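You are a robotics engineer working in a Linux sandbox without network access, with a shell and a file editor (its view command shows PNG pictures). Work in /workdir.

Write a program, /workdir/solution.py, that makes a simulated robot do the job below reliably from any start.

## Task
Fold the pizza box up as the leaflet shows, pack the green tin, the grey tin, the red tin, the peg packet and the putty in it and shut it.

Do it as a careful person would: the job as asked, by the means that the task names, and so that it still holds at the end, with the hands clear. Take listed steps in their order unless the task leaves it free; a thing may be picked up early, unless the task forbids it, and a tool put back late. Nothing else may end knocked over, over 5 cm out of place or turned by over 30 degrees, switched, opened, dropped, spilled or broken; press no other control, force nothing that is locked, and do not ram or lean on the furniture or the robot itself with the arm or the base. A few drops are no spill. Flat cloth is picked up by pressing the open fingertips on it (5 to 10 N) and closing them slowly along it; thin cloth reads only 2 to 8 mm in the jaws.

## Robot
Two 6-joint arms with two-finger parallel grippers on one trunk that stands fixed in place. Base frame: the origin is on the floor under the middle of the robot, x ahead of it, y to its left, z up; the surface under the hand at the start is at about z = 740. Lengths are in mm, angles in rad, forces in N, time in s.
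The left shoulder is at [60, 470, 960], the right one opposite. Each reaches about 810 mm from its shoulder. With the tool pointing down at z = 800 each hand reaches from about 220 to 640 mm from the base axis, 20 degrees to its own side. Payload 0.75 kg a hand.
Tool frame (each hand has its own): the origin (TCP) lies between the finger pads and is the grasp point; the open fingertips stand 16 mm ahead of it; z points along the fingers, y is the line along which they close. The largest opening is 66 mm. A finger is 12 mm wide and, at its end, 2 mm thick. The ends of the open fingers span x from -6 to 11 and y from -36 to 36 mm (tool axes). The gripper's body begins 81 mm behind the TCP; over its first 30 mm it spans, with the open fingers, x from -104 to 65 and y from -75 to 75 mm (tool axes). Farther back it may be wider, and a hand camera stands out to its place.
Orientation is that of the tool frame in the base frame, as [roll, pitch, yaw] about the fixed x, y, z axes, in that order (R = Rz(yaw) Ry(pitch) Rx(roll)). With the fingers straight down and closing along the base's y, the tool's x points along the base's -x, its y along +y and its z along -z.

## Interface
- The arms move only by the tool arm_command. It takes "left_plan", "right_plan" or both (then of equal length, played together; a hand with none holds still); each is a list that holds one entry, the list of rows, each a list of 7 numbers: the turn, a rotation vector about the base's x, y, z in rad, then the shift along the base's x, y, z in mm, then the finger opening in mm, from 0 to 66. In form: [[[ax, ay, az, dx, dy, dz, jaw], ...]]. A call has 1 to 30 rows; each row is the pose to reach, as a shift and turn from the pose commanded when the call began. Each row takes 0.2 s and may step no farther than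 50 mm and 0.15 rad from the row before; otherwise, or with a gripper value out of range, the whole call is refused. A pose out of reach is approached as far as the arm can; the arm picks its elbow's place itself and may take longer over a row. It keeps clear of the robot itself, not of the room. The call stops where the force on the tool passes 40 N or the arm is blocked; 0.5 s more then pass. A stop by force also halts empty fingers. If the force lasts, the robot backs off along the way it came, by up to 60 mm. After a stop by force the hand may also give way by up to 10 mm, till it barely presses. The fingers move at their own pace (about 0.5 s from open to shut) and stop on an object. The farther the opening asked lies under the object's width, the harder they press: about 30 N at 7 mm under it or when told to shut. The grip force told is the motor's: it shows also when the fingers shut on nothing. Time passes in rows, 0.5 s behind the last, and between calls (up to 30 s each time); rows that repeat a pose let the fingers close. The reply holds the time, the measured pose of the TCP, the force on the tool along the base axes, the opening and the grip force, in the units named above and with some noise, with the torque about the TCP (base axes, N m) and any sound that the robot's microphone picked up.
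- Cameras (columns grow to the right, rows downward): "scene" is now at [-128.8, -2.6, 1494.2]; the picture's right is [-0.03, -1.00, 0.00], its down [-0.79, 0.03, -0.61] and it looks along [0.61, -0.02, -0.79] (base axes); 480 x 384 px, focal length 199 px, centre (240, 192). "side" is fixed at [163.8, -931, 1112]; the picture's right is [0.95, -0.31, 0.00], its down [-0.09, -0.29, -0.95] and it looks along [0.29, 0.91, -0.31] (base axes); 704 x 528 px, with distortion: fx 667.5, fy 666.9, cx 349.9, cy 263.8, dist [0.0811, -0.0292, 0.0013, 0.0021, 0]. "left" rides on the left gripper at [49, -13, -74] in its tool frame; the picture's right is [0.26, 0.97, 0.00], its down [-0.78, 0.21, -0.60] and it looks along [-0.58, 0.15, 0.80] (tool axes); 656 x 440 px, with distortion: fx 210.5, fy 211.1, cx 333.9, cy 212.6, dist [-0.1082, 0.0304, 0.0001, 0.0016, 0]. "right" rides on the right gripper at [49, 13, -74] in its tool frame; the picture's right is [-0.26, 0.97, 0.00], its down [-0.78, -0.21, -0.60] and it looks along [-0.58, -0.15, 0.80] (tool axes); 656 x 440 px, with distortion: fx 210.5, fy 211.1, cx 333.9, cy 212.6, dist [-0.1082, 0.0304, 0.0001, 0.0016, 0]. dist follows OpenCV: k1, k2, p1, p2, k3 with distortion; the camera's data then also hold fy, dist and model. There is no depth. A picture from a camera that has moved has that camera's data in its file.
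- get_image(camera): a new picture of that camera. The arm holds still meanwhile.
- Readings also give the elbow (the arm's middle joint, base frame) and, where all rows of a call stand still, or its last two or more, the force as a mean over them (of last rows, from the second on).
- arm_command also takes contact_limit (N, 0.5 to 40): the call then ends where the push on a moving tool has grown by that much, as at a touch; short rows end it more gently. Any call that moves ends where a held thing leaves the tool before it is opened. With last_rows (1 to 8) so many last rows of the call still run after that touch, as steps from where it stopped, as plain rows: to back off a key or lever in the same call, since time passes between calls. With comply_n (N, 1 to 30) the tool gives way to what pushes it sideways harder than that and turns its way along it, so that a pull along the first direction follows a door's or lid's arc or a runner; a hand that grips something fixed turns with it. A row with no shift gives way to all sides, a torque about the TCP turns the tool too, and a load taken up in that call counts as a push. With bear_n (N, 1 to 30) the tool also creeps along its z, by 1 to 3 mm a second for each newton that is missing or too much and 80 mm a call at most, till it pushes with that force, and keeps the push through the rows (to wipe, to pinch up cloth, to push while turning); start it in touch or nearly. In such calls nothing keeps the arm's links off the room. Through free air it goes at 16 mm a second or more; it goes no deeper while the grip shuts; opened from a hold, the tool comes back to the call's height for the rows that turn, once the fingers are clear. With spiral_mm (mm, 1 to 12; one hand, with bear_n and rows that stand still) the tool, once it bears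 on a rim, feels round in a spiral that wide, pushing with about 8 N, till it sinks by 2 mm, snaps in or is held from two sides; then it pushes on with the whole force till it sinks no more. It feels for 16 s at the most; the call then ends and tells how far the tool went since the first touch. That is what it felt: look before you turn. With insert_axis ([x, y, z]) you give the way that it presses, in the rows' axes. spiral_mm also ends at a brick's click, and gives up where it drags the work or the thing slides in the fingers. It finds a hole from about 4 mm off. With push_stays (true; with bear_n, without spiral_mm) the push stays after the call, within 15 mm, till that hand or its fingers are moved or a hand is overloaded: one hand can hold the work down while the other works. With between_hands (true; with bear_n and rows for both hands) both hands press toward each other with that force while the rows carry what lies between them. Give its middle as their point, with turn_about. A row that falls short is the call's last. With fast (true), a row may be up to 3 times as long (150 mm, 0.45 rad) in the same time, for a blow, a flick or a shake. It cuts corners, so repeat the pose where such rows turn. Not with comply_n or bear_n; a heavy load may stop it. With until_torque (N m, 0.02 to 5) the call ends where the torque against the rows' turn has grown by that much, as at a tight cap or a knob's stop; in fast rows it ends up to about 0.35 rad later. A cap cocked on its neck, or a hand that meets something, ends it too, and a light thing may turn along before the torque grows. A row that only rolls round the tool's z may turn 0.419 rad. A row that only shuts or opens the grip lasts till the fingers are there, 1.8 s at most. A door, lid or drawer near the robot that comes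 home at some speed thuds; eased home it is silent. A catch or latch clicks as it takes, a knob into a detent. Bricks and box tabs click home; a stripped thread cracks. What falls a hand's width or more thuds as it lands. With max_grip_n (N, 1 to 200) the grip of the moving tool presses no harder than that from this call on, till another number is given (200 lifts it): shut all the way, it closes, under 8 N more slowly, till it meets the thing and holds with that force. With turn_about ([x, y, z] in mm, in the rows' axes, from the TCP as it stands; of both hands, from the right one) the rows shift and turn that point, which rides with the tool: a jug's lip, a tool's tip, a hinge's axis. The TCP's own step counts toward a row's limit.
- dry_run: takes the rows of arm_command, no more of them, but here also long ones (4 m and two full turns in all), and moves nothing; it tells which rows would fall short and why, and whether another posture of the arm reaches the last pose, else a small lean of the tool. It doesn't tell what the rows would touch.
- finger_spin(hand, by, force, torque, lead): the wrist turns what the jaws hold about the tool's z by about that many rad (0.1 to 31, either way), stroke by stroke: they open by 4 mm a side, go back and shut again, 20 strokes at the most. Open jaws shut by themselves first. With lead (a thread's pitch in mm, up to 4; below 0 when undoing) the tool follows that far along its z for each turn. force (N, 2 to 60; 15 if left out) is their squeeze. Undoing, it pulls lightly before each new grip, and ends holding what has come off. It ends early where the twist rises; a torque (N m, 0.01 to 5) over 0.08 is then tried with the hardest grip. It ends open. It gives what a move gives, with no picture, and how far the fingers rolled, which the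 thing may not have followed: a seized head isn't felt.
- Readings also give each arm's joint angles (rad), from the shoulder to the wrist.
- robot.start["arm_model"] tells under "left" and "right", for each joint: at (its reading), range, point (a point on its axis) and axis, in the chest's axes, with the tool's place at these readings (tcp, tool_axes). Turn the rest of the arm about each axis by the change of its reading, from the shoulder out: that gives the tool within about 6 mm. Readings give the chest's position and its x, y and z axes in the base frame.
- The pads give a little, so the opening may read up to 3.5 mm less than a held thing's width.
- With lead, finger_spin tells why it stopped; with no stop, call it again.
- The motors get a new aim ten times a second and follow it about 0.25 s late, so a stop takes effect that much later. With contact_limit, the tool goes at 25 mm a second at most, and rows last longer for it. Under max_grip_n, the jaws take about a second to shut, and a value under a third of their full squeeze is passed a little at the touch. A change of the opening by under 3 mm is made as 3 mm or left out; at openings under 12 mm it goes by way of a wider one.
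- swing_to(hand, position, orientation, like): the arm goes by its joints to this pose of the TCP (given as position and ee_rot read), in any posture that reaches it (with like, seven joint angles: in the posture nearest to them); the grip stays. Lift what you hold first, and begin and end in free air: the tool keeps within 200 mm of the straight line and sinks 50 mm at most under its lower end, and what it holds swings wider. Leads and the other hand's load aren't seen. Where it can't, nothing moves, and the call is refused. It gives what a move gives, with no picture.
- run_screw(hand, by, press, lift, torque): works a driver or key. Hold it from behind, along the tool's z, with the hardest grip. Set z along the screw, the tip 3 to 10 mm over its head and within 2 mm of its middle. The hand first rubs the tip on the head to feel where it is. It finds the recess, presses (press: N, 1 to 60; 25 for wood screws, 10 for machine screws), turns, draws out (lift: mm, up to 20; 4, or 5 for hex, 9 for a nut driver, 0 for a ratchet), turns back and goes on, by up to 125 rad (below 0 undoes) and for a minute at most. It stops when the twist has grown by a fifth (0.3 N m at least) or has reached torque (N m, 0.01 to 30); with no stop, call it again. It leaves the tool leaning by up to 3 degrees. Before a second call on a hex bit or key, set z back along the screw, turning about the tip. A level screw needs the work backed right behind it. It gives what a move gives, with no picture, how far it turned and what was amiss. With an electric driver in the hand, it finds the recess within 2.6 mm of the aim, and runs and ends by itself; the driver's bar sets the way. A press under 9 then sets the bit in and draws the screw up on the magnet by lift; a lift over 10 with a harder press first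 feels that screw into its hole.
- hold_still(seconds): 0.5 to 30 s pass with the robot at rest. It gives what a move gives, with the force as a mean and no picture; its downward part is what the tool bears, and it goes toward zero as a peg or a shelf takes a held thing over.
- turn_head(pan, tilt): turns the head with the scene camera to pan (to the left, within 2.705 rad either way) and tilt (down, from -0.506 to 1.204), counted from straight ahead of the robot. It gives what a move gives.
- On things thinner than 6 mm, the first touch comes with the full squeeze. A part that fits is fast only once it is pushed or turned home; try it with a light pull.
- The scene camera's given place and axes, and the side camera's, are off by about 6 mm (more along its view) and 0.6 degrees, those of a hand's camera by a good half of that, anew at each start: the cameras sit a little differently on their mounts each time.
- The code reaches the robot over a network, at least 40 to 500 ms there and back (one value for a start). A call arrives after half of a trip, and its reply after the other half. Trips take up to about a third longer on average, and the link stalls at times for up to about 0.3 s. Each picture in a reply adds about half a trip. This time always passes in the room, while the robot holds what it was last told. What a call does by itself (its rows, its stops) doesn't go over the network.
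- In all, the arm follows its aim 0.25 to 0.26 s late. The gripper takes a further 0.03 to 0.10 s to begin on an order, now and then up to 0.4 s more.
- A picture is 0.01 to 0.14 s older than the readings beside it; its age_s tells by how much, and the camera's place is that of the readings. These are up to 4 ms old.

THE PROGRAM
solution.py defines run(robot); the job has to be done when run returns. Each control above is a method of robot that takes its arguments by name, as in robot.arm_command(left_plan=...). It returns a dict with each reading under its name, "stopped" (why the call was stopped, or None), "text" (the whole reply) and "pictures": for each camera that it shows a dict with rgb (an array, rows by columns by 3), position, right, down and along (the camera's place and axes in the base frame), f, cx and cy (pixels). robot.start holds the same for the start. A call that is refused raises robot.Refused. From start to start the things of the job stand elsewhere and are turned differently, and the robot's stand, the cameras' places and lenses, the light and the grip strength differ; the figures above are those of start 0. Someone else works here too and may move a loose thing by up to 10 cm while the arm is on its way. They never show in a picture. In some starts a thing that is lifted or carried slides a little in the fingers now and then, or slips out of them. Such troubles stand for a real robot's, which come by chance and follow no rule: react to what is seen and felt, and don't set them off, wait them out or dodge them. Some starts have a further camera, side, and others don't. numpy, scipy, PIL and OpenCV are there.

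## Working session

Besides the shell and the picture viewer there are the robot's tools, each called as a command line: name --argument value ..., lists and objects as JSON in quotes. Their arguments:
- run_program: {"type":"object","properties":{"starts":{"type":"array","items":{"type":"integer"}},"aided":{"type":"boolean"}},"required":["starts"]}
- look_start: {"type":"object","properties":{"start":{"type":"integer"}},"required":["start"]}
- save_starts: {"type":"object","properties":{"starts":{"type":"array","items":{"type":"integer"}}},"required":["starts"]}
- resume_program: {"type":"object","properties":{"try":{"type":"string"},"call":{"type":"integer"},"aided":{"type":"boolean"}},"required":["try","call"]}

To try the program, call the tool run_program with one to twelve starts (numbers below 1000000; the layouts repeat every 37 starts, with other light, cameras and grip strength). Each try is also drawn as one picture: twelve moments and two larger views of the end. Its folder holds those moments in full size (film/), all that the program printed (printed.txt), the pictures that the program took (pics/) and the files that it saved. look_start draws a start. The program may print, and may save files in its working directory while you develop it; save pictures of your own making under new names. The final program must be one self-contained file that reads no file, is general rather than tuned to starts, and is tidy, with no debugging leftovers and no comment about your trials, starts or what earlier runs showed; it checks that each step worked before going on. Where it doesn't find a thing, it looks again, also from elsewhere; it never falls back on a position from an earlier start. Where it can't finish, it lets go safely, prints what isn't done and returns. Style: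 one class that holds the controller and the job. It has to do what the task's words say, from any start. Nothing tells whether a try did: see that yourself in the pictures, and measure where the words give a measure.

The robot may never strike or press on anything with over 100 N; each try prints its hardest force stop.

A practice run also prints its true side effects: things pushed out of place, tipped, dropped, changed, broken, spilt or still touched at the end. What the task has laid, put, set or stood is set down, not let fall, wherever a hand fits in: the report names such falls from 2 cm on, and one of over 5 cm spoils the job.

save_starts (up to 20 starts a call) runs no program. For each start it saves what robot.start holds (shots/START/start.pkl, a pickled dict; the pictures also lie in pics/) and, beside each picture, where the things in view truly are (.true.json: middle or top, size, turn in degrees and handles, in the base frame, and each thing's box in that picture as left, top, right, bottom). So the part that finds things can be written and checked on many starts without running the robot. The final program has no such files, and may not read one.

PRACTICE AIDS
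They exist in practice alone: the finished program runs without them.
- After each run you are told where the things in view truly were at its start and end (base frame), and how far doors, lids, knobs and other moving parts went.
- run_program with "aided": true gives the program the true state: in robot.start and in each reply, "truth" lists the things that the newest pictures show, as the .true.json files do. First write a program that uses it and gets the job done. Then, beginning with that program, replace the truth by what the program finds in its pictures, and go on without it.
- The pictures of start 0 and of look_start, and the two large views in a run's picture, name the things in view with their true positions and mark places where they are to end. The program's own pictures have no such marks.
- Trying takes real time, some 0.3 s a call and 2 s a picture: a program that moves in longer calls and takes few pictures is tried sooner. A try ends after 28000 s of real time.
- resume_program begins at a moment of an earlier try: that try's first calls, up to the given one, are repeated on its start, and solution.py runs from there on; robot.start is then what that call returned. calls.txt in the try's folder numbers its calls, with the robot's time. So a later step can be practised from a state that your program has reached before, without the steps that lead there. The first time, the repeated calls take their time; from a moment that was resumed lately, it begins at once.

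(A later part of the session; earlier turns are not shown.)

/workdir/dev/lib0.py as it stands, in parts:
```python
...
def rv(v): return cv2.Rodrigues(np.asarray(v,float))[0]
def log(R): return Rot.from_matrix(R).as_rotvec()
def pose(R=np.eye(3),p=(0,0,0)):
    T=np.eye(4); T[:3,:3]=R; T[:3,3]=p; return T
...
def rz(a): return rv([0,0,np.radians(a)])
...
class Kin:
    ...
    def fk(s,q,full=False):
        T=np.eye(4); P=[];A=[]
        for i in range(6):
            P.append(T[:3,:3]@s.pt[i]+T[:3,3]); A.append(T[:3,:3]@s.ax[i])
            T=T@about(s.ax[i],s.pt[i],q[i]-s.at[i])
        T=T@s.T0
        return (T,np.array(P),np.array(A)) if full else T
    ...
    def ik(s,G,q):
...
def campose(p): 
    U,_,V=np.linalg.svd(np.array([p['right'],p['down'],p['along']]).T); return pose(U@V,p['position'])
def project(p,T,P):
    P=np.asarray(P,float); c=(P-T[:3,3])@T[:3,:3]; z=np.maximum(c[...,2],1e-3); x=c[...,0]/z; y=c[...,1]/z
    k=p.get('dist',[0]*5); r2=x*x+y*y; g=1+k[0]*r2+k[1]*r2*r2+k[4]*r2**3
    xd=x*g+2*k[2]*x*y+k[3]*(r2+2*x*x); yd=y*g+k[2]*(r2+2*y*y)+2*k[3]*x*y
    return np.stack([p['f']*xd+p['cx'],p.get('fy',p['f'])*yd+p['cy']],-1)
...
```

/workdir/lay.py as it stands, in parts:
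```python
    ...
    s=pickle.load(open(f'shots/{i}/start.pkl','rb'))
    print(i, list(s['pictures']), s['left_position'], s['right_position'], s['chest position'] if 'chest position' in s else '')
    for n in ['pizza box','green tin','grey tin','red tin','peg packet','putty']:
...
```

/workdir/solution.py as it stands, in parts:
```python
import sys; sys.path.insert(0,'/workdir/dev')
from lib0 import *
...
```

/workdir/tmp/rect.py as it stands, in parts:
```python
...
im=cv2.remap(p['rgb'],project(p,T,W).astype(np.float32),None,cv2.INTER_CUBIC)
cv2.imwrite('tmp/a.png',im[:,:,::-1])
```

run_program --starts '[0,1,3,4]'

```text
start 0: the program ran to its end; ended at 28 s after 25 calls; force stops 0; side effects: none; picture: runs/004_start0/film.png
truly, at the start (base frame, mm): pizza box middle [353.0, -59.0, 741.0], turned -172.0 degrees; green tin middle [560.0, 147.0, 752.0], turned 104.0 degrees; pizza box inside top [353.0, -61.0, 743.0], turned -172.0 degrees; grey tin middle [652.0, 121.0, 752.0], turned -80.0 degrees; red tin middle [567.0, -24.0, 752.0], turned -116.0 degrees; peg packet middle [599.0, -389.0, 749.0], turned 126.0 degrees; putty middle [553.0, -154.0, 750.0], turned -105.0 degrees; pizza box inner wall middle [329.0, 122.0, 741.0], turned to -0.0 degrees (shut 90.0, open 0.0); pizza box wall top middle [333.0, 92.0, 741.0], turned to -0.0 degrees (shut 90.0, open 0.0); pizza box front wall middle [336.0, 63.0, 741.0], turned to -0.0 degrees (shut 90.0, open 0.0); pizza box left front ear middle [454.0, 78.0, 741.0], turned to -0.0 degrees (shut 90.0, open 0.0); pizza box right front ear middle [220.0, 47.0, 741.0], turned to -0.0 degrees (shut 90.0, open 0.0); small gun middle [395.0, 296.0, 747.0], turned -90.0 degrees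; pizza box back wall middle [369.0, -182.0, 741.0], turned to -0.0 degrees (shut 90.0, open 0.0); pizza box lid middle [384.0, -299.0, 741.0], turned to 0.0 degrees (shut 90.0, open 0.0); small gun middle [445.0, 296.0, 747.0], turned -90.0 degrees
truly, at the end (base frame, mm): pizza box middle [353.0, -59.0, 741.0], turned -172.0 degrees; green tin middle [560.0, 147.0, 752.0], turned 104.0 degrees; pizza box inside top [353.0, -61.0, 743.0], turned -172.0 degrees; grey tin middle [652.0, 121.0, 752.0], turned -80.0 degrees; red tin middle [567.0, -24.0, 752.0], turned -116.0 degrees; peg packet middle [599.0, -389.0, 749.0], turned 126.0 degrees; putty middle [553.0, -154.0, 750.0], turned -105.0 degrees; pizza box inner wall middle [329.0, 122.0, 741.0], turned to -0.0 degrees (shut 90.0, open 0.0); pizza box wall top middle [333.0, 92.0, 741.0], turned to -0.0 degrees (shut 90.0, open 0.0); pizza box front wall middle [336.0, 63.0, 741.0], turned to -0.0 degrees (shut 90.0, open 0.0); pizza box left front ear middle [454.0, 78.0, 741.0], turned to -0.0 degrees (shut 90.0, open 0.0); pizza box right front ear middle [220.0, 47.0, 741.0], turned to -0.0 degrees (shut 90.0, open 0.0); pizza box lid flap middle [399.0, -411.0, 741.0], turned to 0.0 degrees (shut 90.0, open 0.0); small gun middle [395.0, 296.0, 747.0], turned -90.0 degrees; small gun middle [445.0, 296.0, 747.0], turned -90.0 degrees; pizza box left side middle [470.0, -44.0, 741.0], turned to 0.0 degrees (shut 90.0, open 0.0)
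truly, parts that move: pizza box inner wall turns from 90 (shut) to 0 (open) degrees: -0 at the start, -0 to -0 on the way, -0 at the end; pizza box wall top turns from 90 (shut) to 0 (open) degrees: -0 at the start, -0 to -0 on the way, -0 at the end; pizza box front wall turns from 90 (shut) to 0 (open) degrees: -0 at the start, -0 to -0 on the way, -0 at the end; pizza box left front ear turns from 90 (shut) to 0 (open) degrees: -0 at the start, -0 to -0 on the way, -0 at the end; pizza box right front ear turns from 90 (shut) to 0 (open) degrees: -0 at the start, -0 to -0 on the way, -0 at the end; pizza box back wall turns from 90 (shut) to 0 (open) degrees: -0 at the start, -0 to -0 on the way, -0 at the end; pizza box lid turns from 90 (shut) to 0 (open) degrees: 0 at the start, 0 to 0 on the way, 0 at the end; pizza box lid flap turns from 90 (shut) to 0 (open) degrees: 0 at the start, 0 to 0 on the way, 0 at the end
66.1
66.1
0.0
0.0
0.0
real 52.52239227294922

start 1: the program ran to its end; ended at 199 s after 115 calls; force stops 0; side effects: none; picture: runs/004_start1/film.png
truly, at the start (base frame, mm): pizza box middle [308.0, 9.0, 741.0], turned 180.0 degrees; green tin middle [674.0, 145.0, 752.0], turned -70.0 degrees; pizza box inside top [308.0, 7.0, 743.0], turned 180.0 degrees; grey tin middle [573.0, 90.0, 752.0], turned 92.0 degrees; red tin middle [562.0, -20.0, 752.0], turned -136.0 degrees; peg packet middle [550.0, -162.0, 749.0], turned 4.0 degrees; putty middle [532.0, -234.0, 750.0], turned -14.0 degrees; pizza box left front ear middle [426.0, 132.0, 741.0], turned to -0.0 degrees (shut 90.0, open 0.0); pizza box wall top middle [308.0, 162.0, 741.0], turned to -0.0 degrees (shut 90.0, open 0.0); pizza box front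 wall middle [308.0, 132.0, 741.0], turned to -0.0 degrees (shut 90.0, open 0.0); pizza box inner wall middle [308.0, 192.0, 741.0], turned to -0.0 degrees (shut 90.0, open 0.0); pizza box left lid wing middle [416.0, -236.0, 741.0], turned to 0.0 degrees (shut 90.0, open 0.0); pizza box left side middle [426.0, 9.0, 741.0], turned to 0.0 degrees (shut 90.0, open 0.0); small gun middle [395.0, 346.0, 747.0], turned -90.0 degrees; small gun middle [345.0, 346.0, 747.0], turned -90.0 degrees; pizza box lid middle [308.0, -232.0, 741.0], turned to 0.0 degrees (shut 90.0, open 0.0)
truly, at the end (base frame, mm): pizza box middle [308.0, 9.0, 741.0], turned 180.0 degrees; green tin middle [674.0, 145.0, 752.0], turned -70.0 degrees; pizza box inside top [308.0, 7.0, 743.0], turned 180.0 degrees; grey tin middle [573.0, 90.0, 752.0], turned 92.0 degrees; red tin middle [562.0, -20.0, 752.0], turned -136.0 degrees; peg packet middle [550.0, -162.0, 749.0], turned 4.0 degrees; putty middle [532.0, -234.0, 750.0], turned -14.0 degrees; radome middle [507.0, 375.0, 751.0], turned -90.0 degrees; small gun middle [593.0, 406.0, 747.0], turned -90.0 degrees; anchor locker middle [507.0, 320.0, 747.0], turned -90.0 degrees; red flag middle [507.0, 430.0, 762.0], turned -90.0 degrees; small gun middle [445.0, 346.0, 747.0], turned -90.0 degrees; radar dish middle [507.0, 483.0, 756.0], turned -90.0 degrees; helideck middle [593.0, 500.0, 746.0], turned -90.0 degrees; small gun middle [395.0, 346.0, 747.0], turned -90.0 degrees; pizza box left lid wing middle [416.0, -236.0, 741.0], turned to 0.0 degrees (shut 90.0, open 0.0)
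truly, parts that move: pizza box left front ear turns from 90 (shut) to 0 (open) degrees: -0 at the start, -0 to -0 on the way, -0 at the end; pizza box wall top turns from 90 (shut) to 0 (open) degrees: -0 at the start, -0 to -0 on the way, -0 at the end; pizza box front wall turns from 90 (shut) to 0 (open) degrees: -0 at the start, -0 to -0 on the way, -0 at the end; pizza box inner wall turns from 90 (shut) to 0 (open) degrees: -0 at the start, -0 to -0 on the way, -0 at the end; pizza box left lid wing turns from 90 (shut) to 0 (open) degrees: 0 at the start, 0 to 0 on the way, 0 at the end; pizza box left side turns from 90 (shut) to 0 (open) degrees: 0 at the start, 0 to 0 on the way, 0 at the end; pizza box lid turns from 90 (shut) to 0 (open) degrees: 0 at the start, 0 to 0 on the way, 0 at the end; pizza box right front ear turns from 90 (shut) to 0 (open) degrees: -0 at the start, -0 to -0 on the way, -0 at the end
real 190.17193388938904

start 3: the program ran to its end; ended at 197 s after 115 calls; force stops 0; side effects: none; picture: runs/004_start3/film.png
truly, at the start (base frame, mm): pizza box middle [341.0, 61.0, 741.0], turned 157.0 degrees; green tin middle [546.0, 63.0, 752.0], turned 76.0 degrees; pizza box inside top [340.0, 59.0, 743.0], turned 157.0 degrees; grey tin middle [630.0, 233.0, 752.0], turned -35.0 degrees; red tin middle [460.0, 296.0, 752.0], turned 56.0 degrees; peg packet middle [526.0, -8.0, 749.0], turned -145.0 degrees; putty middle [527.0, -203.0, 750.0], turned 128.0 degrees; pizza box back wall middle [293.0, -53.0, 741.0], turned to -0.0 degrees (shut 90.0, open 0.0); pizza box right back ear middle [185.0, -7.0, 741.0], turned to 0.0 degrees (shut 90.0, open 0.0); pizza box lid middle [247.0, -162.0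, 741.0], turned to 0.0 degrees (shut 90.0, open 0.0); pizza box left back ear middle [402.0, -98.0, 741.0], turned to 0.0 degrees (shut 90.0, open 0.0); pizza box right lid wing middle [147.0, -123.0, 741.0], turned to 0.0 degrees (shut 90.0, open 0.0); pizza box wall top middle [400.0, 202.0, 741.0], turned to -0.0 degrees (shut 90.0, open 0.0); pizza box front wall middle [389.0, 174.0, 741.0], turned to -0.0 degrees (shut 90.0, open 0.0); pizza box inner wall middle [411.0, 229.0, 741.0], turned to -0.0 degrees (shut 90.0, open 0.0); pizza box right side middle [232.0, 106.0, 741.0], turned to 0.0 degrees (shut 90.0, open 0.0)
truly, at the end (base frame, mm): pizza box middle [341.0, 61.0, 741.0], turned 157.0 degrees; green tin middle [546.0, 63.0, 752.0], turned 76.0 degrees; pizza box inside top [340.0, 59.0, 743.0], turned 157.0 degrees; grey tin middle [630.0, 233.0, 752.0], turned -35.0 degrees; red tin middle [460.0, 296.0, 752.0], turned 56.0 degrees; peg packet middle [526.0, -8.0, 749.0], turned -145.0 degrees; putty middle [527.0, -203.0, 750.0], turned 128.0 degrees; small gun middle [395.0, 446.0, 747.0], turned -90.0 degrees; small gun middle [445.0, 446.0, 747.0], turned -90.0 degrees; small gun middle [345.0, 446.0, 747.0], turned -90.0 degrees; anchor locker middle [507.0, 420.0, 747.0], turned -90.0 degrees; radome middle [507.0, 475.0, 751.0], turned -90.0 degrees; pizza box inner wall middle [411.0, 229.0, 741.0], turned to -0.0 degrees (shut 90.0, open 0.0); red flag middle [507.0, 530.0, 762.0], turned -90.0 degrees; pizza box wall top middle [400.0, 202.0, 741.0], turned to -0.0 degrees (shut 90.0, open 0.0); pizza box right front ear middle [279.0, 219.0, 741.0], turned to -0.0 degrees (shut 90.0, open 0.0)
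truly, parts that move: pizza box back wall turns from 90 (shut) to 0 (open) degrees: -0 at the start, -0 to -0 on the way, -0 at the end; pizza box right back ear turns from 90 (shut) to 0 (open) degrees: 0 at the start, 0 to 0 on the way, 0 at the end; pizza box lid turns from 90 (shut) to 0 (open) degrees: 0 at the start, 0 to 0 on the way, 0 at the end; pizza box left back ear turns from 90 (shut) to 0 (open) degrees: 0 at the start, 0 to 0 on the way, 0 at the end; pizza box right lid wing turns from 90 (shut) to 0 (open) degrees: 0 at the start, 0 to 0 on the way, 0 at the end; pizza box wall top turns from 90 (shut) to 0 (open) degrees: -0 at the start, -0 to -0 on the way, -0 at the end; pizza box front wall turns from 90 (shut) to 0 (open) degrees: -0 at the start, -0 to -0 on the way, -0 at the end; pizza box inner wall turns from 90 (shut) to 0 (open) degrees: -0 at the start, -0 to -0 on the way, -0 at the end
real 195.79641246795654

start 4: the program ran to its end; ended at 227 s after 115 calls; force stops 0; side effects: none; picture: runs/004_start4/film.png
truly, at the start (base frame, mm): pizza box middle [295.0, 18.0, 741.0], turned 172.0 degrees; green tin middle [514.0, 68.0, 752.0], turned 66.0 degrees; pizza box inside top [295.0, 16.0, 743.0], turned 172.0 degrees; grey tin middle [646.0, 242.0, 752.0], turned 155.0 degrees; red tin middle [486.0, 257.0, 752.0], turned -126.0 degrees; peg packet middle [548.0, 182.0, 749.0], turned -147.0 degrees; putty middle [513.0, -231.0, 750.0], turned -104.0 degrees; pizza box back wall middle [278.0, -104.0, 741.0], turned to -0.0 degrees (shut 90.0, open 0.0); pizza box inner wall middle [320.0, 199.0, 741.0], turned to -0.0 degrees (shut 90.0, open 0.0); pizza box wall top middle [316.0, 170.0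, 741.0], turned to -0.0 degrees (shut 90.0, open 0.0); pizza box right back ear middle [161.0, -87.0, 741.0], turned to 0.0 degrees (shut 90.0, open 0.0); pizza box front wall middle [312.0, 140.0, 741.0], turned to -0.0 degrees (shut 90.0, open 0.0); pizza box left back ear middle [395.0, -120.0, 741.0], turned to 0.0 degrees (shut 90.0, open 0.0); pizza box right side middle [178.0, 34.0, 741.0], turned to 0.0 degrees (shut 90.0, open 0.0); pizza box left side middle [412.0, 1.0, 741.0], turned to 0.0 degrees (shut 90.0, open 0.0); pizza box lid middle [262.0, -221.0, 741.0], turned to 0.0 degrees (shut 90.0, open 0.0)
truly, at the end (base frame, mm): pizza box middle [295.0, 18.0, 741.0], turned 172.0 degrees; green tin middle [514.0, 68.0, 752.0], turned 66.0 degrees; pizza box inside top [295.0, 16.0, 743.0], turned 172.0 degrees; grey tin middle [646.0, 242.0, 752.0], turned 155.0 degrees; red tin middle [486.0, 257.0, 752.0], turned -126.0 degrees; peg packet middle [548.0, 182.0, 749.0], turned -147.0 degrees; putty middle [513.0, -231.0, 750.0], turned -104.0 degrees; pizza box inner wall middle [320.0, 199.0, 741.0], turned to -0.0 degrees (shut 90.0, open 0.0); pizza box wall top middle [316.0, 170.0, 741.0], turned to -0.0 degrees (shut 90.0, open 0.0); pizza box front wall middle [312.0, 140.0, 741.0], turned to -0.0 degrees (shut 90.0, open 0.0); small gun middle [345.0, 396.0, 747.0], turned -90.0 degrees; small gun middle [395.0, 396.0, 747.0], turned -90.0 degrees; pizza box left front ear middle [429.0, 123.0, 741.0], turned to -0.0 degrees (shut 90.0, open 0.0); small gun middle [445.0, 396.0, 747.0], turned -90.0 degrees; pizza box lid flap middle [246.0, -333.0, 741.0], turned to 0.0 degrees (shut 90.0, open 0.0); pizza box right front ear middle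 [195.0, 156.0, 741.0], turned to -0.0 degrees (shut 90.0, open 0.0)
truly, parts that move: pizza box back wall turns from 90 (shut) to 0 (open) degrees: -0 at the start, -0 to -0 on the way, -0 at the end; pizza box inner wall turns from 90 (shut) to 0 (open) degrees: -0 at the start, -0 to -0 on the way, -0 at the end; pizza box wall top turns from 90 (shut) to 0 (open) degrees: -0 at the start, -0 to -0 on the way, -0 at the end; pizza box right back ear turns from 90 (shut) to 0 (open) degrees: 0 at the start, 0 to 0 on the way, 0 at the end; pizza box front wall turns from 90 (shut) to 0 (open) degrees: -0 at the start, -0 to -0 on the way, -0 at the end; pizza box left back ear turns from 90 (shut) to 0 (open) degrees: 0 at the start, 0 to 0 on the way, 0 at the end; pizza box right side turns from 90 (shut) to 0 (open) degrees: 0 at the start, 0 to 0 on the way, 0 at the end; pizza box left side turns from 90 (shut) to 0 (open) degrees: 0 at the start, 0 to 0 on the way, 0 at the end
real 211.37223076820374
```

```bash
cd /workdir; ls -l --time-style=full-iso runs/004_start*/{solution.py,log.pkl} | cut -c40-; cat > tmp/fing.py <<'E'
import sys; sys.path.insert(0,'/workdir/dev')
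from lib0 import *
L=pickle.load(open('runs/004_start0/log.pkl','rb'))
ims=[]
for i,e in enumerate(L):
    if e[0]=='pic' and e[1]=='side':
        r=L[i-1][2]; T=pose(Rot.from_euler('xyz',r['right_ee_rot']).as_matrix(),r['right_position']); p=e[2]; C=campose(p)
        ax=0 if abs(T[:3,0]@C[:3,2])<.5 else 1
        S=2.0
        A,Z=np.meshgrid(np.arange(-130,110,1/S),np.arange(-220,30,1/S))
        W=A[...,None]*T[:3,ax]+Z[...,None]*T[:3,2]+T[:3,3]
        im=cv2.remap(p['rgb'],project(p,C,W).astype(np.float32),None,cv2.INTER_CUBIC)
        im=(255*(im/255.)**.5).astype(np.uint8)
        for a in range(-120,110,20):
            for z in range(-220,30,20): cv2.circle(im,(int((a+130)*S),int((z+220)*S)),1 if a and z else 2,(255,0,0),-1)
        cv2.putText(im,'xy'[ax],(5,20),0,.7,(255,255,0),2)
        ims.append(im)
cv2.imwrite('tmp/a.png',np.vstack([np.hstack(ims[:3]),np.hstack(ims[3:]+[ims[0]*0])])[:,:,::-1])
E
python3 tmp/fing.py
```

```text
2-24 00:09:33.332196102 +0000 runs/004_start0/log.pkl
2-24 00:08:39.879782398 +0000 runs/004_start0/solution.py
2-24 00:11:48.927581970 +0000 runs/004_start1/log.pkl
2-24 00:08:37.924800194 +0000 runs/004_start1/solution.py
2-24 00:11:49.313753067 +0000 runs/004_start3/log.pkl
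2-24 00:08:32.588912162 +0000 runs/004_start3/solution.py
2-24 00:12:11.467440586 +0000 runs/004_start4/log.pkl
2-24 00:08:39.242986266 +0000 runs/004_start4/solution.py
```

View /workdir/tmp/a.png

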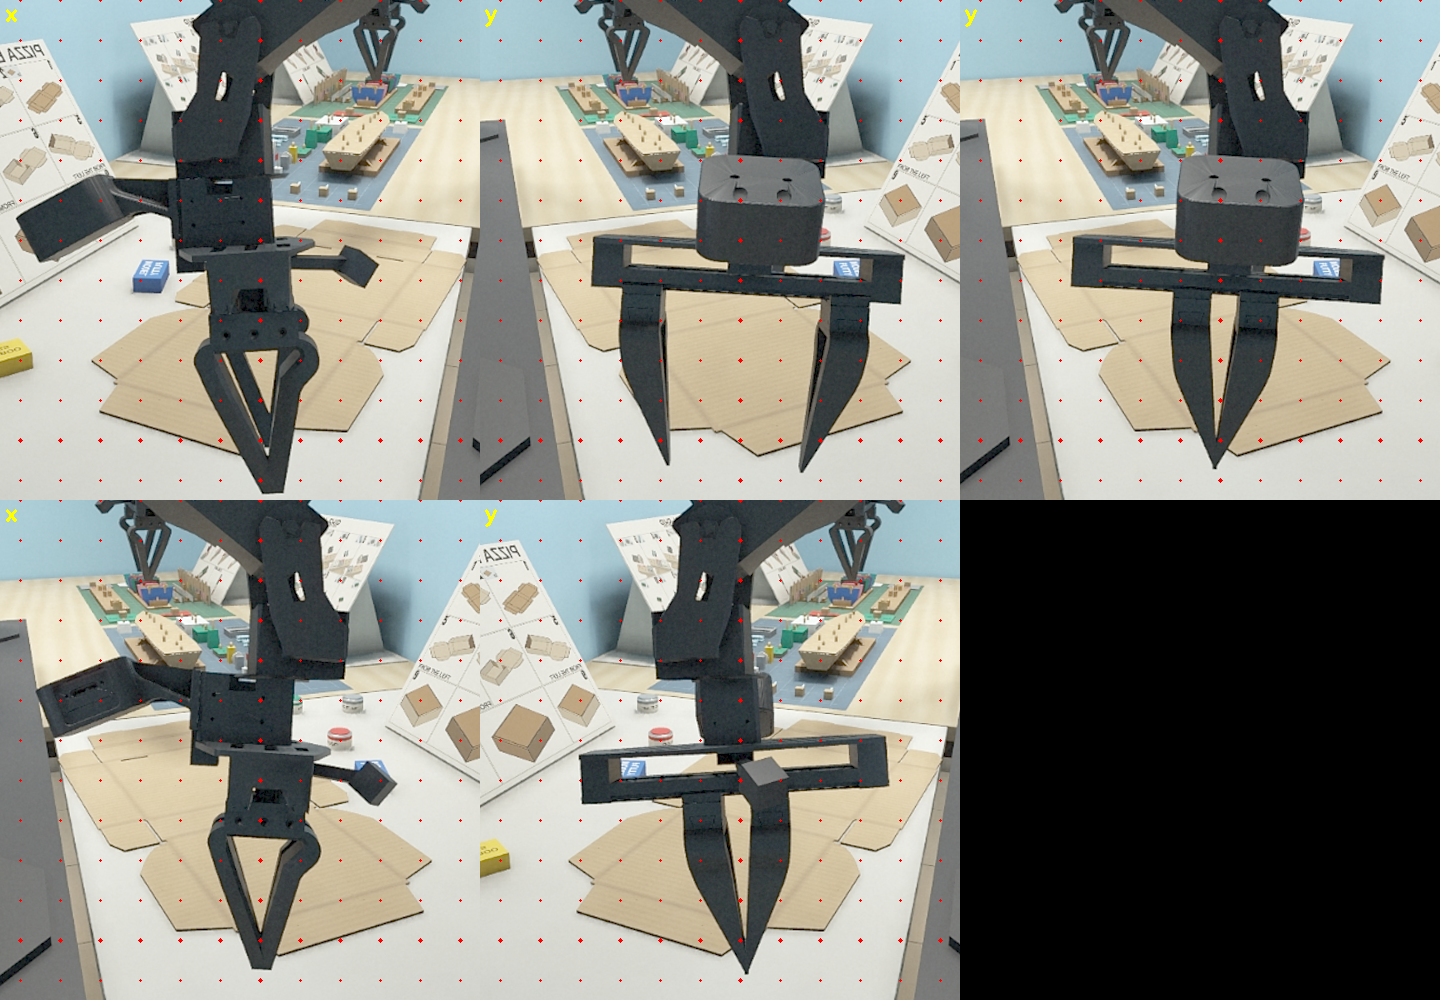

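```bash
cd /workdir; cat > tmp/sag2.py <<'E'
import sys; sys.path.insert(0,'/workdir/dev')
from lib0 import *
from scipy.optimize import least_squares
np.set_printoptions(suppress=True,linewidth=200,precision=1)
def feats(k,q):
    T,P,A=k.fk(q,True)
    pts=[P[2],P[4],P[4]+T[:3,2]*100]
    g=np.array([0,0,-1.])
    # moment arms (m) of unit masses at elbow, wrist, hand about each joint
    M=np.array([[np.cross(p-P[j],g)@A[j]/1000 for p in pts] for j in range(6)])
    M[2:,0]=0; M[3:,1]=0
    return M
for run in ['004_start1','004_start3','004_start4']:
  L=pickle.load(open(f'runs/{run}/log.pkl','rb')); st=L[0][1]
  for h in('left','right'):
    k=Kin(st['arm_model'][h],np.array([0,0,960.]))
    Q=[];C=[];M=[];K=[]
    for e in L[2:]:
        r=e[2]; q=np.array(r[h+'_joint angles'])[J]; qc,er=k.ik(e[1][h],q)
        T=pose(Rot.from_euler('xyz',r[h+'_ee_rot']).as_matrix(),r[h+'_position']); q=k.ik(T,q)[0]
        Q.append(q);C.append(qc);M.append(feats(k,q));K.append(e[0])
    Q=np.array(Q)*1000;C=np.array(C)*1000;M=np.array(M);hold=np.array([x=='hold' for x in K])
    out=[]
    for j in range(6):
        w={1:[1,0,0],2:[0,1,0]}.get(j,[0,0,1])
        G=M[:,j]@np.array([0.8,0.35,1.0])
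        def sim(p):
            o=[]
            for i in range(1,len(Q)):
                c=C[i,j]+p[0]*G[i]+p[3]; f=p[1]+p[2]*abs(G[i]); o.append(np.clip(Q[i-1,j],c-f,c+f))
            return np.array(o)-Q[1:,j]
        s=least_squares(lambda p:np.r_[sim(p),p*0.003],np.array([10,3,0.,0]),loss='soft_l1')
        out.append(f'j{j} {s.x} rms {np.std(sim(s.x)):.1f} G {G.min():.2f}..{G.max():.2f} creep {np.abs(np.diff(Q[:,j]))[hold[1:]].mean():.1f}')
    print(run,h); print('  '+'\n  '.join(out))
    pickle.dump((Q,C,M,K),open(f'tmp/sag_{run}_{h}.pkl','wb'))
E
python3 tmp/sag2.py
```

```text
004_start1 left
  j0 [ 0.   4.5  0.  -0.4] rms 1.7 G 0.00..0.00 creep 0.4
  j1 [16.6  3.6 10.9  5.9] rms 2.2 G 0.55..0.95 creep 1.2
  j2 [  6.3  12.7 -15.    9. ] rms 3.6 G 0.30..0.43 creep 1.6
  j3 [73.4  3.   6.1 -0.3] rms 2.4 G -0.04..0.03 creep 1.2
  j4 [53.8  0.6 54.6 -1.5] rms 3.2 G -0.07..0.05 creep 1.9
  j5 [-13.3   5.8 -17.   -0.1] rms 3.3 G -0.00..0.00 creep 0.9
004_start1 right
  j0 [0.  4.8 0.  0.6] rms 1.6 G 0.00..0.00 creep 0.6
  j1 [26.4  0.8 15.3 -1.4] rms 2.1 G 0.55..0.86 creep 1.0
  j2 [ 5.3  0.6 19.1  9.5] rms 3.2 G 0.30..0.42 creep 1.3
  j3 [73.   3.   2.4 -0.5] rms 2.3 G -0.00..0.07 creep 1.2
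  j4 [ 79.3   3.2 -15.7   0.4] rms 3.2 G -0.06..0.03 creep 1.0
  j5 [  4.1   4.8 -15.9   1.1] rms 3.2 G -0.00..0.00 creep 0.8
004_start3 left
  j0 [0.  4.  0.  0.3] rms 1.4 G 0.00..0.00 creep 0.4
  j1 [25.3  3.4 11.5  0.6] rms 1.7 G 0.45..0.80 creep 1.5
  j2 [26.1  6.9  2.6 -1.6] rms 2.4 G 0.26..0.42 creep 1.6
  j3 [ 85.1   3.4 -20.8  -0.3] rms 2.2 G -0.01..0.05 creep 1.0
  j4 [59.   2.7  5.7  1.3] rms 2.7 G -0.08..0.03 creep 1.8
  j5 [ 7.1  4.9 -3.7 -0.6] rms 2.3 G -0.00..0.00 creep 0.9
004_start3 right
  j0 [ 0.   5.9  0.  -0.3] rms 1.5 G 0.00..0.00 creep 0.7
  j1 [19.5  3.3 11.6  2.4] rms 2.0 G 0.49..0.93 creep 1.0
  j2 [ -0.6  14.9 -15.9   9.9] rms 2.8 G 0.30..0.42 creep 1.6
  j3 [90.3  1.7 58.8 -0.8] rms 2.4 G -0.02..0.05 creep 1.5
  j4 [ 63.2   3.4 -19.6   0.9] rms 3.0 G -0.06..0.05 creep 1.5
  j5 [ 0.4  5.9  1.  -1.4] rms 2.8 G -0.00..0.00 creep 1.2
004_start4 left
  j0 [0.  5.1 0.  0.4] rms 2.1 G 0.00..0.00 creep 0.5
  j1 [22.6 -1.8 19.4  1.7] rms 2.3 G 0.51..0.86 creep 1.4
  j2 [27.6 -2.7 28.  -1. ] rms 4.2 G 0.28..0.42 creep 1.7
  j3 [105.3   2.7  -8.7  -1. ] rms 2.0 G -0.04..0.04 creep 1.3
  j4 [ 40.2   3.  -14.    0.4] rms 3.7 G -0.06..0.04 creep 1.8
  j5 [11.5  5.7 17.8 -0.1] rms 2.9 G -0.00..0.00 creep 1.0
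004_start4 right
  j0 [-0.   4.9  0.  -0. ] rms 1.8 G 0.00..0.00 creep 0.5
  j1 [33.4 -0.9 17.2 -5.2] rms 2.3 G 0.51..0.82 creep 0.9
  j2 [34.9  6.5  0.1 -2.6] rms 3.4 G 0.26..0.42 creep 1.6
  j3 [90.3  1.9 27.5 -0.1] rms 2.2 G -0.06..0.01 creep 1.1
  j4 [47.6  0.4 67.1 -0.4] rms 3.2 G -0.07..0.03 creep 1.5
  j5 [-21.9   5.3  -4.1  -0.3] rms 3.0 G -0.00..0.00 creep 1.1
```

```bash
cd /workdir; cat > dev/flat.py <<'E'
from lib0 import *
from scipy.ndimage import map_coordinates
HALF=[[(0,206),(33,206),(34,208.5),(67,208.5),(68,206),(86,206),(88.5,156.3),(90,150)],
      [(94,152),(133,152),(142,134),(142,93.2)],[(145,93.2),(145,-93.2)],[(142,-93.2),(142,-134),(133,-152),(94,-152)],
      [(100,-162),(113,-178),(122,-192),(129,-208),(129,-311),(87,-329)],[(82,-332.6),(70,-376.6),(0,-376.6)]]
def samples(half=HALF,step=3):
    P=[];N=[]
    for ch in half:
        for a,b in zip(ch,ch[1:]):
            a=np.array(a,float);b=np.array(b,float);l=np.linalg.norm(b-a)
            if l<6: continue
            d=(b-a)/l
            for t in np.linspace(2,l-2,int(l/step)):
                for s in(1,-1): P.append([s*(a+d*t)[0],(a+d*t)[1],0]); N.append([-s*d[1],d[0],0])
    return np.array(P),np.array(N)
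def prep(p):
    f=cv2.GaussianBlur(p['rgb'].astype(np.float32),(0,0),0.7)
    s=f.sum(2); p['c']=(f[...,0]-f[...,2])/(s+20); p['l']=s/3
    p['dark']=cv2.dilate(cv2.morphologyEx(((s<330)&(p['c']<0.1)).astype(np.uint8),cv2.MORPH_OPEN,np.ones((7,7))),np.ones((9,9)))
def fit(p,T,B,half=HALF,reach=(25,12,6,3,3)):
    if 'c' not in p: prep(p)
    P0,N0=samples(half); T0=T.copy()
    for R in reach:
        P=P0@B[:3,:3].T+B[:3,3]; N=N0@B[:3,:3].T
        P[:,2]+=np.where(((T[:3,3]-P)*N).sum(1)>0,0.,2.8)
        c=(P-T[:3,3])@T[:3,:3]; uv=project(p,T,P); tg=project(p,T,P+np.cross(N,[0,0,1]))-uv; n=np.c_[tg[:,1],-tg[:,0]]; n/=np.linalg.norm(n,axis=1)[:,None]+1e-12
        n*=np.sign(((project(p,T,P+N)-uv)*n).sum(1))[:,None]
        H,W=p['c'].shape
        ok=(c[:,2]>0.4*np.linalg.norm(c,axis=1))&(uv[:,0]>3)&(uv[:,0]<W-4)&(uv[:,1]>3)&(uv[:,1]<H-4)
        P,uv,n=P[ok],uv[ok],n[ok]
        t=np.arange(-R-3,R+3.01,.5); S=uv[:,None]+n[:,None]*t[:,None]
        pr=map_coordinates(p['c'],[S[...,1],S[...,0]],order=1,mode='nearest'); dk=map_coordinates(p['dark'],[S[...,1],S[...,0]],order=0,cval=1)
        g=(pr[:,:-4]-pr[:,4:])*(1-dk[:,2:-2]); tt=t[2:-2]
        i=np.argmax(g[:,3:-3]*np.exp(-.5*(tt[3:-3]/R)**2),1)+3; a=np.arange(len(i))
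        w=np.stack([np.maximum(g[a,i+k]-.4*g[a,i],0) for k in range(-3,4)],1); off=tt[i]+.5*(w@np.arange(-3,4))/(w.sum(1)+1e-9)
        ok=g[a,i]>0.035
        P,n=P[ok],n[ok]; obs=uv[ok]+n*off[ok,None]
        if len(P)<20: return T,0,9,None
        def upd(T,x): return pose(rv(x[3:])@T[:3,:3],T[:3,3]+x[:3])
        for it in range(8):
            res=lambda T:((project(p,T,P)-obs)*n).sum(1)
            r=res(T); Jm=np.stack([(res(upd(T,np.eye(6)[k]*1e-4))-r)/1e-4 for k in range(6)],1)
            w=1/(1+(r/max(R/5,.6))**2)**2
            pri=np.diag([1/6.**2]*3+[1/.05**2]*3)*R; x0=np.r_[T[:3,3]-T0[:3,3],log(T[:3,:3]@T0[:3,:3].T)]
            Hs=Jm.T@(Jm*w[:,None])+pri
            T=upd(T,-np.linalg.solve(Hs,Jm.T@(r*w)+pri@x0))
    return T,int((abs(r)<1).sum()),np.median(abs(r)),np.sqrt(np.diag(np.linalg.inv(Hs)))
def boxpose(truth):
    s={t['name']:t for t in truth}; c=np.array(s['pizza box']['centre'][:2])
    M={'inner wall':(0,182.4),'wall top':(0,153),'front wall':(0,123.1),'back wall':(0,-123.1),'lid':(0,-241.3),'lid flap':(0,-354.6),'left side':(118.2,0),'right side':(-118.2,0)}
    A=np.array([(0,0)]+[v for k,v in M.items() if 'pizza box '+k in s]); W=np.array([c]+[s['pizza box '+k]['centre'][:2] for k in M if 'pizza box '+k in s])
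    a=A-A.mean(0);w=W-W.mean(0); y=np.degrees(np.arctan2((a[:,0]*w[:,1]-a[:,1]*w[:,0]).sum(),(a*w).sum()))
    return pose(rz(y),[*(W.mean(0)-rz(y)[:2,:2]@A.mean(0)),740])
E
cat > tmp/cal.py <<'E'
import sys; sys.path.insert(0,'/workdir/dev')
from flat import *
np.set_printoptions(suppress=True,linewidth=200,precision=1)
S=3.
V,U=np.meshgrid(np.arange(215,-385,-1/S),np.arange(150,-150,-1/S))
acc=np.zeros(U.shape+(3,));wt=np.zeros(U.shape)
out=[]
for run in ['003_start0','003_start2']:
  L=pickle.load(open(f'runs/{run}/log.pkl','rb')); B=boxpose(L[0][1]['truth'])
  for i,e in enumerate(L):
    if e[0]=='pic' and L[i-1][0]=='hold':
        h=e[1];r=L[i-1][2]; Tr=pose(Rot.from_euler('xyz',r[h+'_ee_rot']).as_matrix(),r[h+'_position']); p=e[2]; C=campose(p)
        T,n,md,sd=fit(p,C,B)
        if sd is None: continue
        Tt=T@np.linalg.inv(C)@Tr; D=np.linalg.inv(Tr)@Tt
        if run=='003_start0': print(h,n,round(md,2),sd[:3],'tool',D[:3,3],np.degrees(log(D[:3,:3])),'base',Tt[:3,3]-Tr[:3,3],np.degrees(log(Tt[:3,:3]@Tr[:3,:3].T)))
        out.append((run,h,i,T,n,md,sd))
        if n>120 and md<.5:
            W=np.stack([U,V,0*U+2.8],-1)@B[:3,:3].T+B[:3,3]; uv=project(p,T,W).astype(np.float32); c=(W-T[:3,3])@T[:3,:3]; d=np.linalg.norm(c,axis=-1)
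            w=(1-cv2.remap(cv2.dilate(p['dark'],np.ones((9,9))).astype(np.float32),uv,None,cv2.INTER_LINEAR,borderValue=1))*(c[...,2]>.42*d)*(100/d)**4*((T[2,3]-740)/d)**8
            acc+=cv2.remap(p['rgb'],uv,None,cv2.INTER_CUBIC,borderMode=cv2.BORDER_REPLICATE)*w[...,None]; wt+=w
pickle.dump(out,open('tmp/cal.pkl','wb'))
im=(acc/(wt[...,None]+1e-30)).astype(np.uint8)
cv2.imwrite('tmp/mosaic.png',im[:,:,::-1])
for ch in HALF:
    for s in(1,-1):
        for u,v in ch: cv2.circle(im,(int(round((215-v)*S)),int(round((150-s*u)*S))),2,(255,0,0),-1)
cv2.imwrite('tmp/a.png',im[:,:,::-1])
E
python3 tmp/cal.py
```

```text
left 176 0.11 [2.3 1.1 0.5] tool [-7.6 -1.3  1.4] [-0.6 -3.2  1.8] base [ 6.8  3.6 -1.1] [ 2.5 -2.1 -1.8]
left 122 0.11 [1.3 0.4 0.5] tool [-8.9 -3.2  1.9] [-1.  -2.9  1.9] base [ 8.4  3.7 -2.8] [ 2.3 -1.3 -2.4]
left 271 0.29 [0.7 0.4 0.2] tool [-6.4 -0.6  3.2] [-3.1  0.9  1.9] base [ 3.9 -5.2 -3.1] [ 2.6 -1.7 -2.1]
left 260 0.15 [1.1 0.7 0.8] tool [-5.   1.5  3. ] [-3.1  0.6  0.8] base [ 3.4 -3.1 -3.8] [ 2.  -2.3 -1.3]
left 128 0.12 [0.8 0.4 0.3] tool [-3.8  2.5  2.7] [-1.   1.2  2.6] base [ 1.2 -4.6 -2.3] [ 1.4 -1.5 -2.2]
left 130 0.16 [3.1 2.1 1.5] tool [-5.5 -0.1  1.8] [-1.6 -2.2  2.5] base [ 5.7 -0.3 -1.3] [ 1.8 -2.4 -2.2]
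left 285 0.31 [0.3 0.4 0.5] tool [-2.2 -4.1  7.6] [2.9 1.1 1.4] base [-7.  -1.7 -5.3] [ 2.1 -0.2 -2.6]
left 278 0.21 [0.9 0.4 0.3] tool [-4.   2.3  3. ] [-1.7  2.3  1.5] base [ 2.6 -3.6 -3.3] [ 2.3 -1.3 -1.7]
left 146 0.15 [1.5 1.2 0.6] tool [-7.1 -0.4  4.6] [-2.8 -2.4  1.5] base [ 5.3  0.4 -6.6] [ 2.7 -1.9 -2.2]
left 337 0.16 [0.6 0.3 0.6] tool [-5.5 -0.   3.9] [-2.5 -0.   3.1] base [ 4.5 -4.  -3. ] [ 2.2 -2.  -2.6]
left 179 0.14 [1.3 0.6 0.4] tool [0.4 0.6 1.7] [1.4 2.  1. ] base [ 0.5 -0.3 -1.7] [ 2.1 -1.1 -1.1]
left 159 0.43 [0.7 0.9 0.8] tool [-2.  -3.5  5.2] [1.9 1.2 2.8] base [-3.6  0.8 -5.5] [ 2.2 -1.  -2.7]
left 117 0.1 [0.6 0.5 0.7] tool [-7.2  0.6  4.3] [-2.6 -0.1  2.6] base [ 6.2 -4.8 -3. ] [ 2.3 -2.  -2.2]
left 184 0.11 [0.8 0.8 0.5] tool [-5.8 -2.7  2.5] [ 0.1 -3.1  3. ] base [ 6.8  1.  -0.5] [ 2.5 -2.8 -2.2]
left 244 0.14 [0.4 0.2 0.4] tool [-3.9 -0.6  4.9] [-1.3  2.6  1.9] base [-0.1 -5.  -3.8] [ 2.3 -0.7 -2.6]
left 204 0.18 [0.3 0.2 0.4] tool [-4.2  0.1  4.8] [-0.7  2.3  2.3] base [-0.3 -4.4 -4.6] [ 2.2 -1.2 -2.2]
left 158 0.07 [1.1 1.6 0.6] tool [-1.7 -0.3  2.6] [-1.4  1.2  2.7] base [ 0.3 -2.5 -1.8] [ 1.8 -2.  -1.8]
left 171 0.12 [2.  1.2 0.7] tool [-8.3 -3.5  1.5] [-0.6 -3.2  2.1] base [9.1 1.1 0.4] [ 2.5 -2.3 -1.9]
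left 243 0.27 [0.6 0.7 0.2] tool [-7.7  1.9  2.9] [-1.9  2.   1.5] base [ 2.7 -7.5 -2.8] [ 2.2 -1.7 -1.5]
left 188 0.19 [1.5 1.5 0.8] tool [-3.  -7.8  2.7] [1.5 1.  3.7] base [-7.9 -0.8 -3.8] [ 2.  -1.6 -3.2]
left 182 0.11 [0.6 0.3 0.3] tool [-1.8 -1.5  5.8] [-1.4  2.3  2.9] base [-1.6 -4.3 -4.2] [ 1.8 -1.  -3.3]
left 280 0.14 [0.9 1.4 0.4] tool [ 1.7 -4.3  4.3] [0.9 2.2 2.3] base [-5.7 -1.4 -2.5] [ 1.1 -0.6 -3. ]
right 114 0.25 [2.  1.3 2.1] tool [ 5.3  6.7 -6. ] [-2.4 -0.5 -2.2] base [ 0.1 -6.2  8.5] [-0.1  2.8  1.7]
right 120 0.24 [2.2 1.2 1.4] tool [ 4.6  4.4 -1.5] [-0.6  0.7  0.3] base [-5.9 -1.7  2.3] [-0.3  0.9 -0.2]
right 212 0.14 [1.2 0.5 0.6] tool [ 5.5  2.6 -2.3] [-3.  -0.3 -0.9] base [ 0.7 -6.1  2. ] [-1.3  2.7  1. ]
right 185 0.29 [0.7 1.  0.2] tool [-4.  -1.9 -4.5] [ 2.2  1.3 -0.9] base [ 2.7 -5.   2.8] [-0.4  2.2  1.6]
right 129 0.2 [2.6 1.9 0.2] tool [-6.7 -4.1 -2.8] [ 2.1  1.3 -1.7] base [ 3.1 -7.3  2.5] [-0.7  2.3  1.7]
right 165 0.44 [1.1 0.9 0.6] tool [ 4.5  8.1 -7.3] [-1.9 -2.  -2.1] base [ 2.7 -7.6  8.6] [1.4 3.  1.1]
right 303 0.33 [0.6 0.3 0.5] tool [ 4.2 -0.9  0.2] [-3.  -0.8 -1.2] base [ 1.4 -4.  -0.2] [0.6 3.1 1. ]
right 224 0.24 [0.4 0.4 0.5] tool [-3.  -1.7  0.7] [-3.6  0.1 -1.2] base [3.2 1.5 0. ] [2.  2.3 2.3]
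right 135 0.23 [2.2 1.5 0.5] tool [ 2.1 -6.9  4.1] [-0.3  2.5 -0.3] base [-1.8 -7.2 -3.7] [0.3 2.5 0.1]
right 110 0.21 [1.4 1.2 1.2] tool [-3.4 -8.2  6.1] [ 1.9  1.8 -0.5] base [ 3.5 -8.5 -5.7] [-1.8  2.   0.3]
right 165 0.36 [1.6 0.3 1. ] tool [ 3.3  8.5 -4.5] [-1.9 -0.8 -0.2] base [-1.  -8.7  5.1] [-1.4  1.5 -0.1]
right 74 0.25 [0.8 1.2 0.6] tool [ 8.8 -3.   0.3] [-1.   1.8 -1.6] base [ 1.  -8.7  3.1] [-1.1  2.   1.2]
right 128 0.17 [1.1 1.  0.6] tool [ -5.8 -10.6   4.1] [ 2.1  0.4 -0.5] base [  4.  -11.6  -3.6] [-2.   0.9  0.2]
right 177 0.37 [0.9 0.9 0.8] tool [ 6.3  1.6 -8.9] [-1.9  1.5 -1.1] base [ 0.  -6.1  9.2] [1.2 2.  1.4]
right 213 0.08 [1.5 1.5 0.8] tool [ 1.6  1.6 -7.2] [-2.8  0.1 -1. ] base [ 0.1 -4.8  5.8] [0.7 1.9 2.1]
right 108 0.12 [2.9 2.4 1.8] tool [ 3.6 -4.   3.7] [ 2.   2.  -1.5] base [-1.6 -6.3 -0.1] [-2.7  1.7 -0.5]
right 69 0.23 [1.7 1.9 2. ] tool [-0.5 -1.9  3.1] [-2.4  1.2  1.1] base [ 1.8  0.5 -3.1] [-0.8  2.6 -0.7]
right 283 0.25 [0.7 0.4 1. ] tool [ 5.5 -1.8  7.9] [-1.3  0.8 -1. ] base [-0.1 -6.1 -7.6] [-0.2  1.5  1. ]
right 170 0.2 [1.4 0.9 1.2] tool [-5.6 -2.7  1.1] [ 2.6 -0.2 -0.9] base [ 2.7 -5.7 -0.4] [-2.2  1.6  0.6]
right 184 0.1 [1.3 1.5 0.8] tool [10.4  0.7  1.6] [-2.2  1.6 -0.5] base [ 3.5 -9.  -4.4] [-2.4  1.3  0.5]
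right 35 0.06 [2.9 2.8 3.3] tool [3.  3.7 1.9] [-1.   1.1 -0.6] base [-1.7 -4.8 -0.2] [-1.3  0.4  0.9]
right 112 0.35 [2.1 3.1 0.9] tool [ 1.5 -2.3  1. ] [ 1.5  0.7 -0.6] base [-1.9 -1.1 -2. ] [-1.3  0.9  0.8]
```

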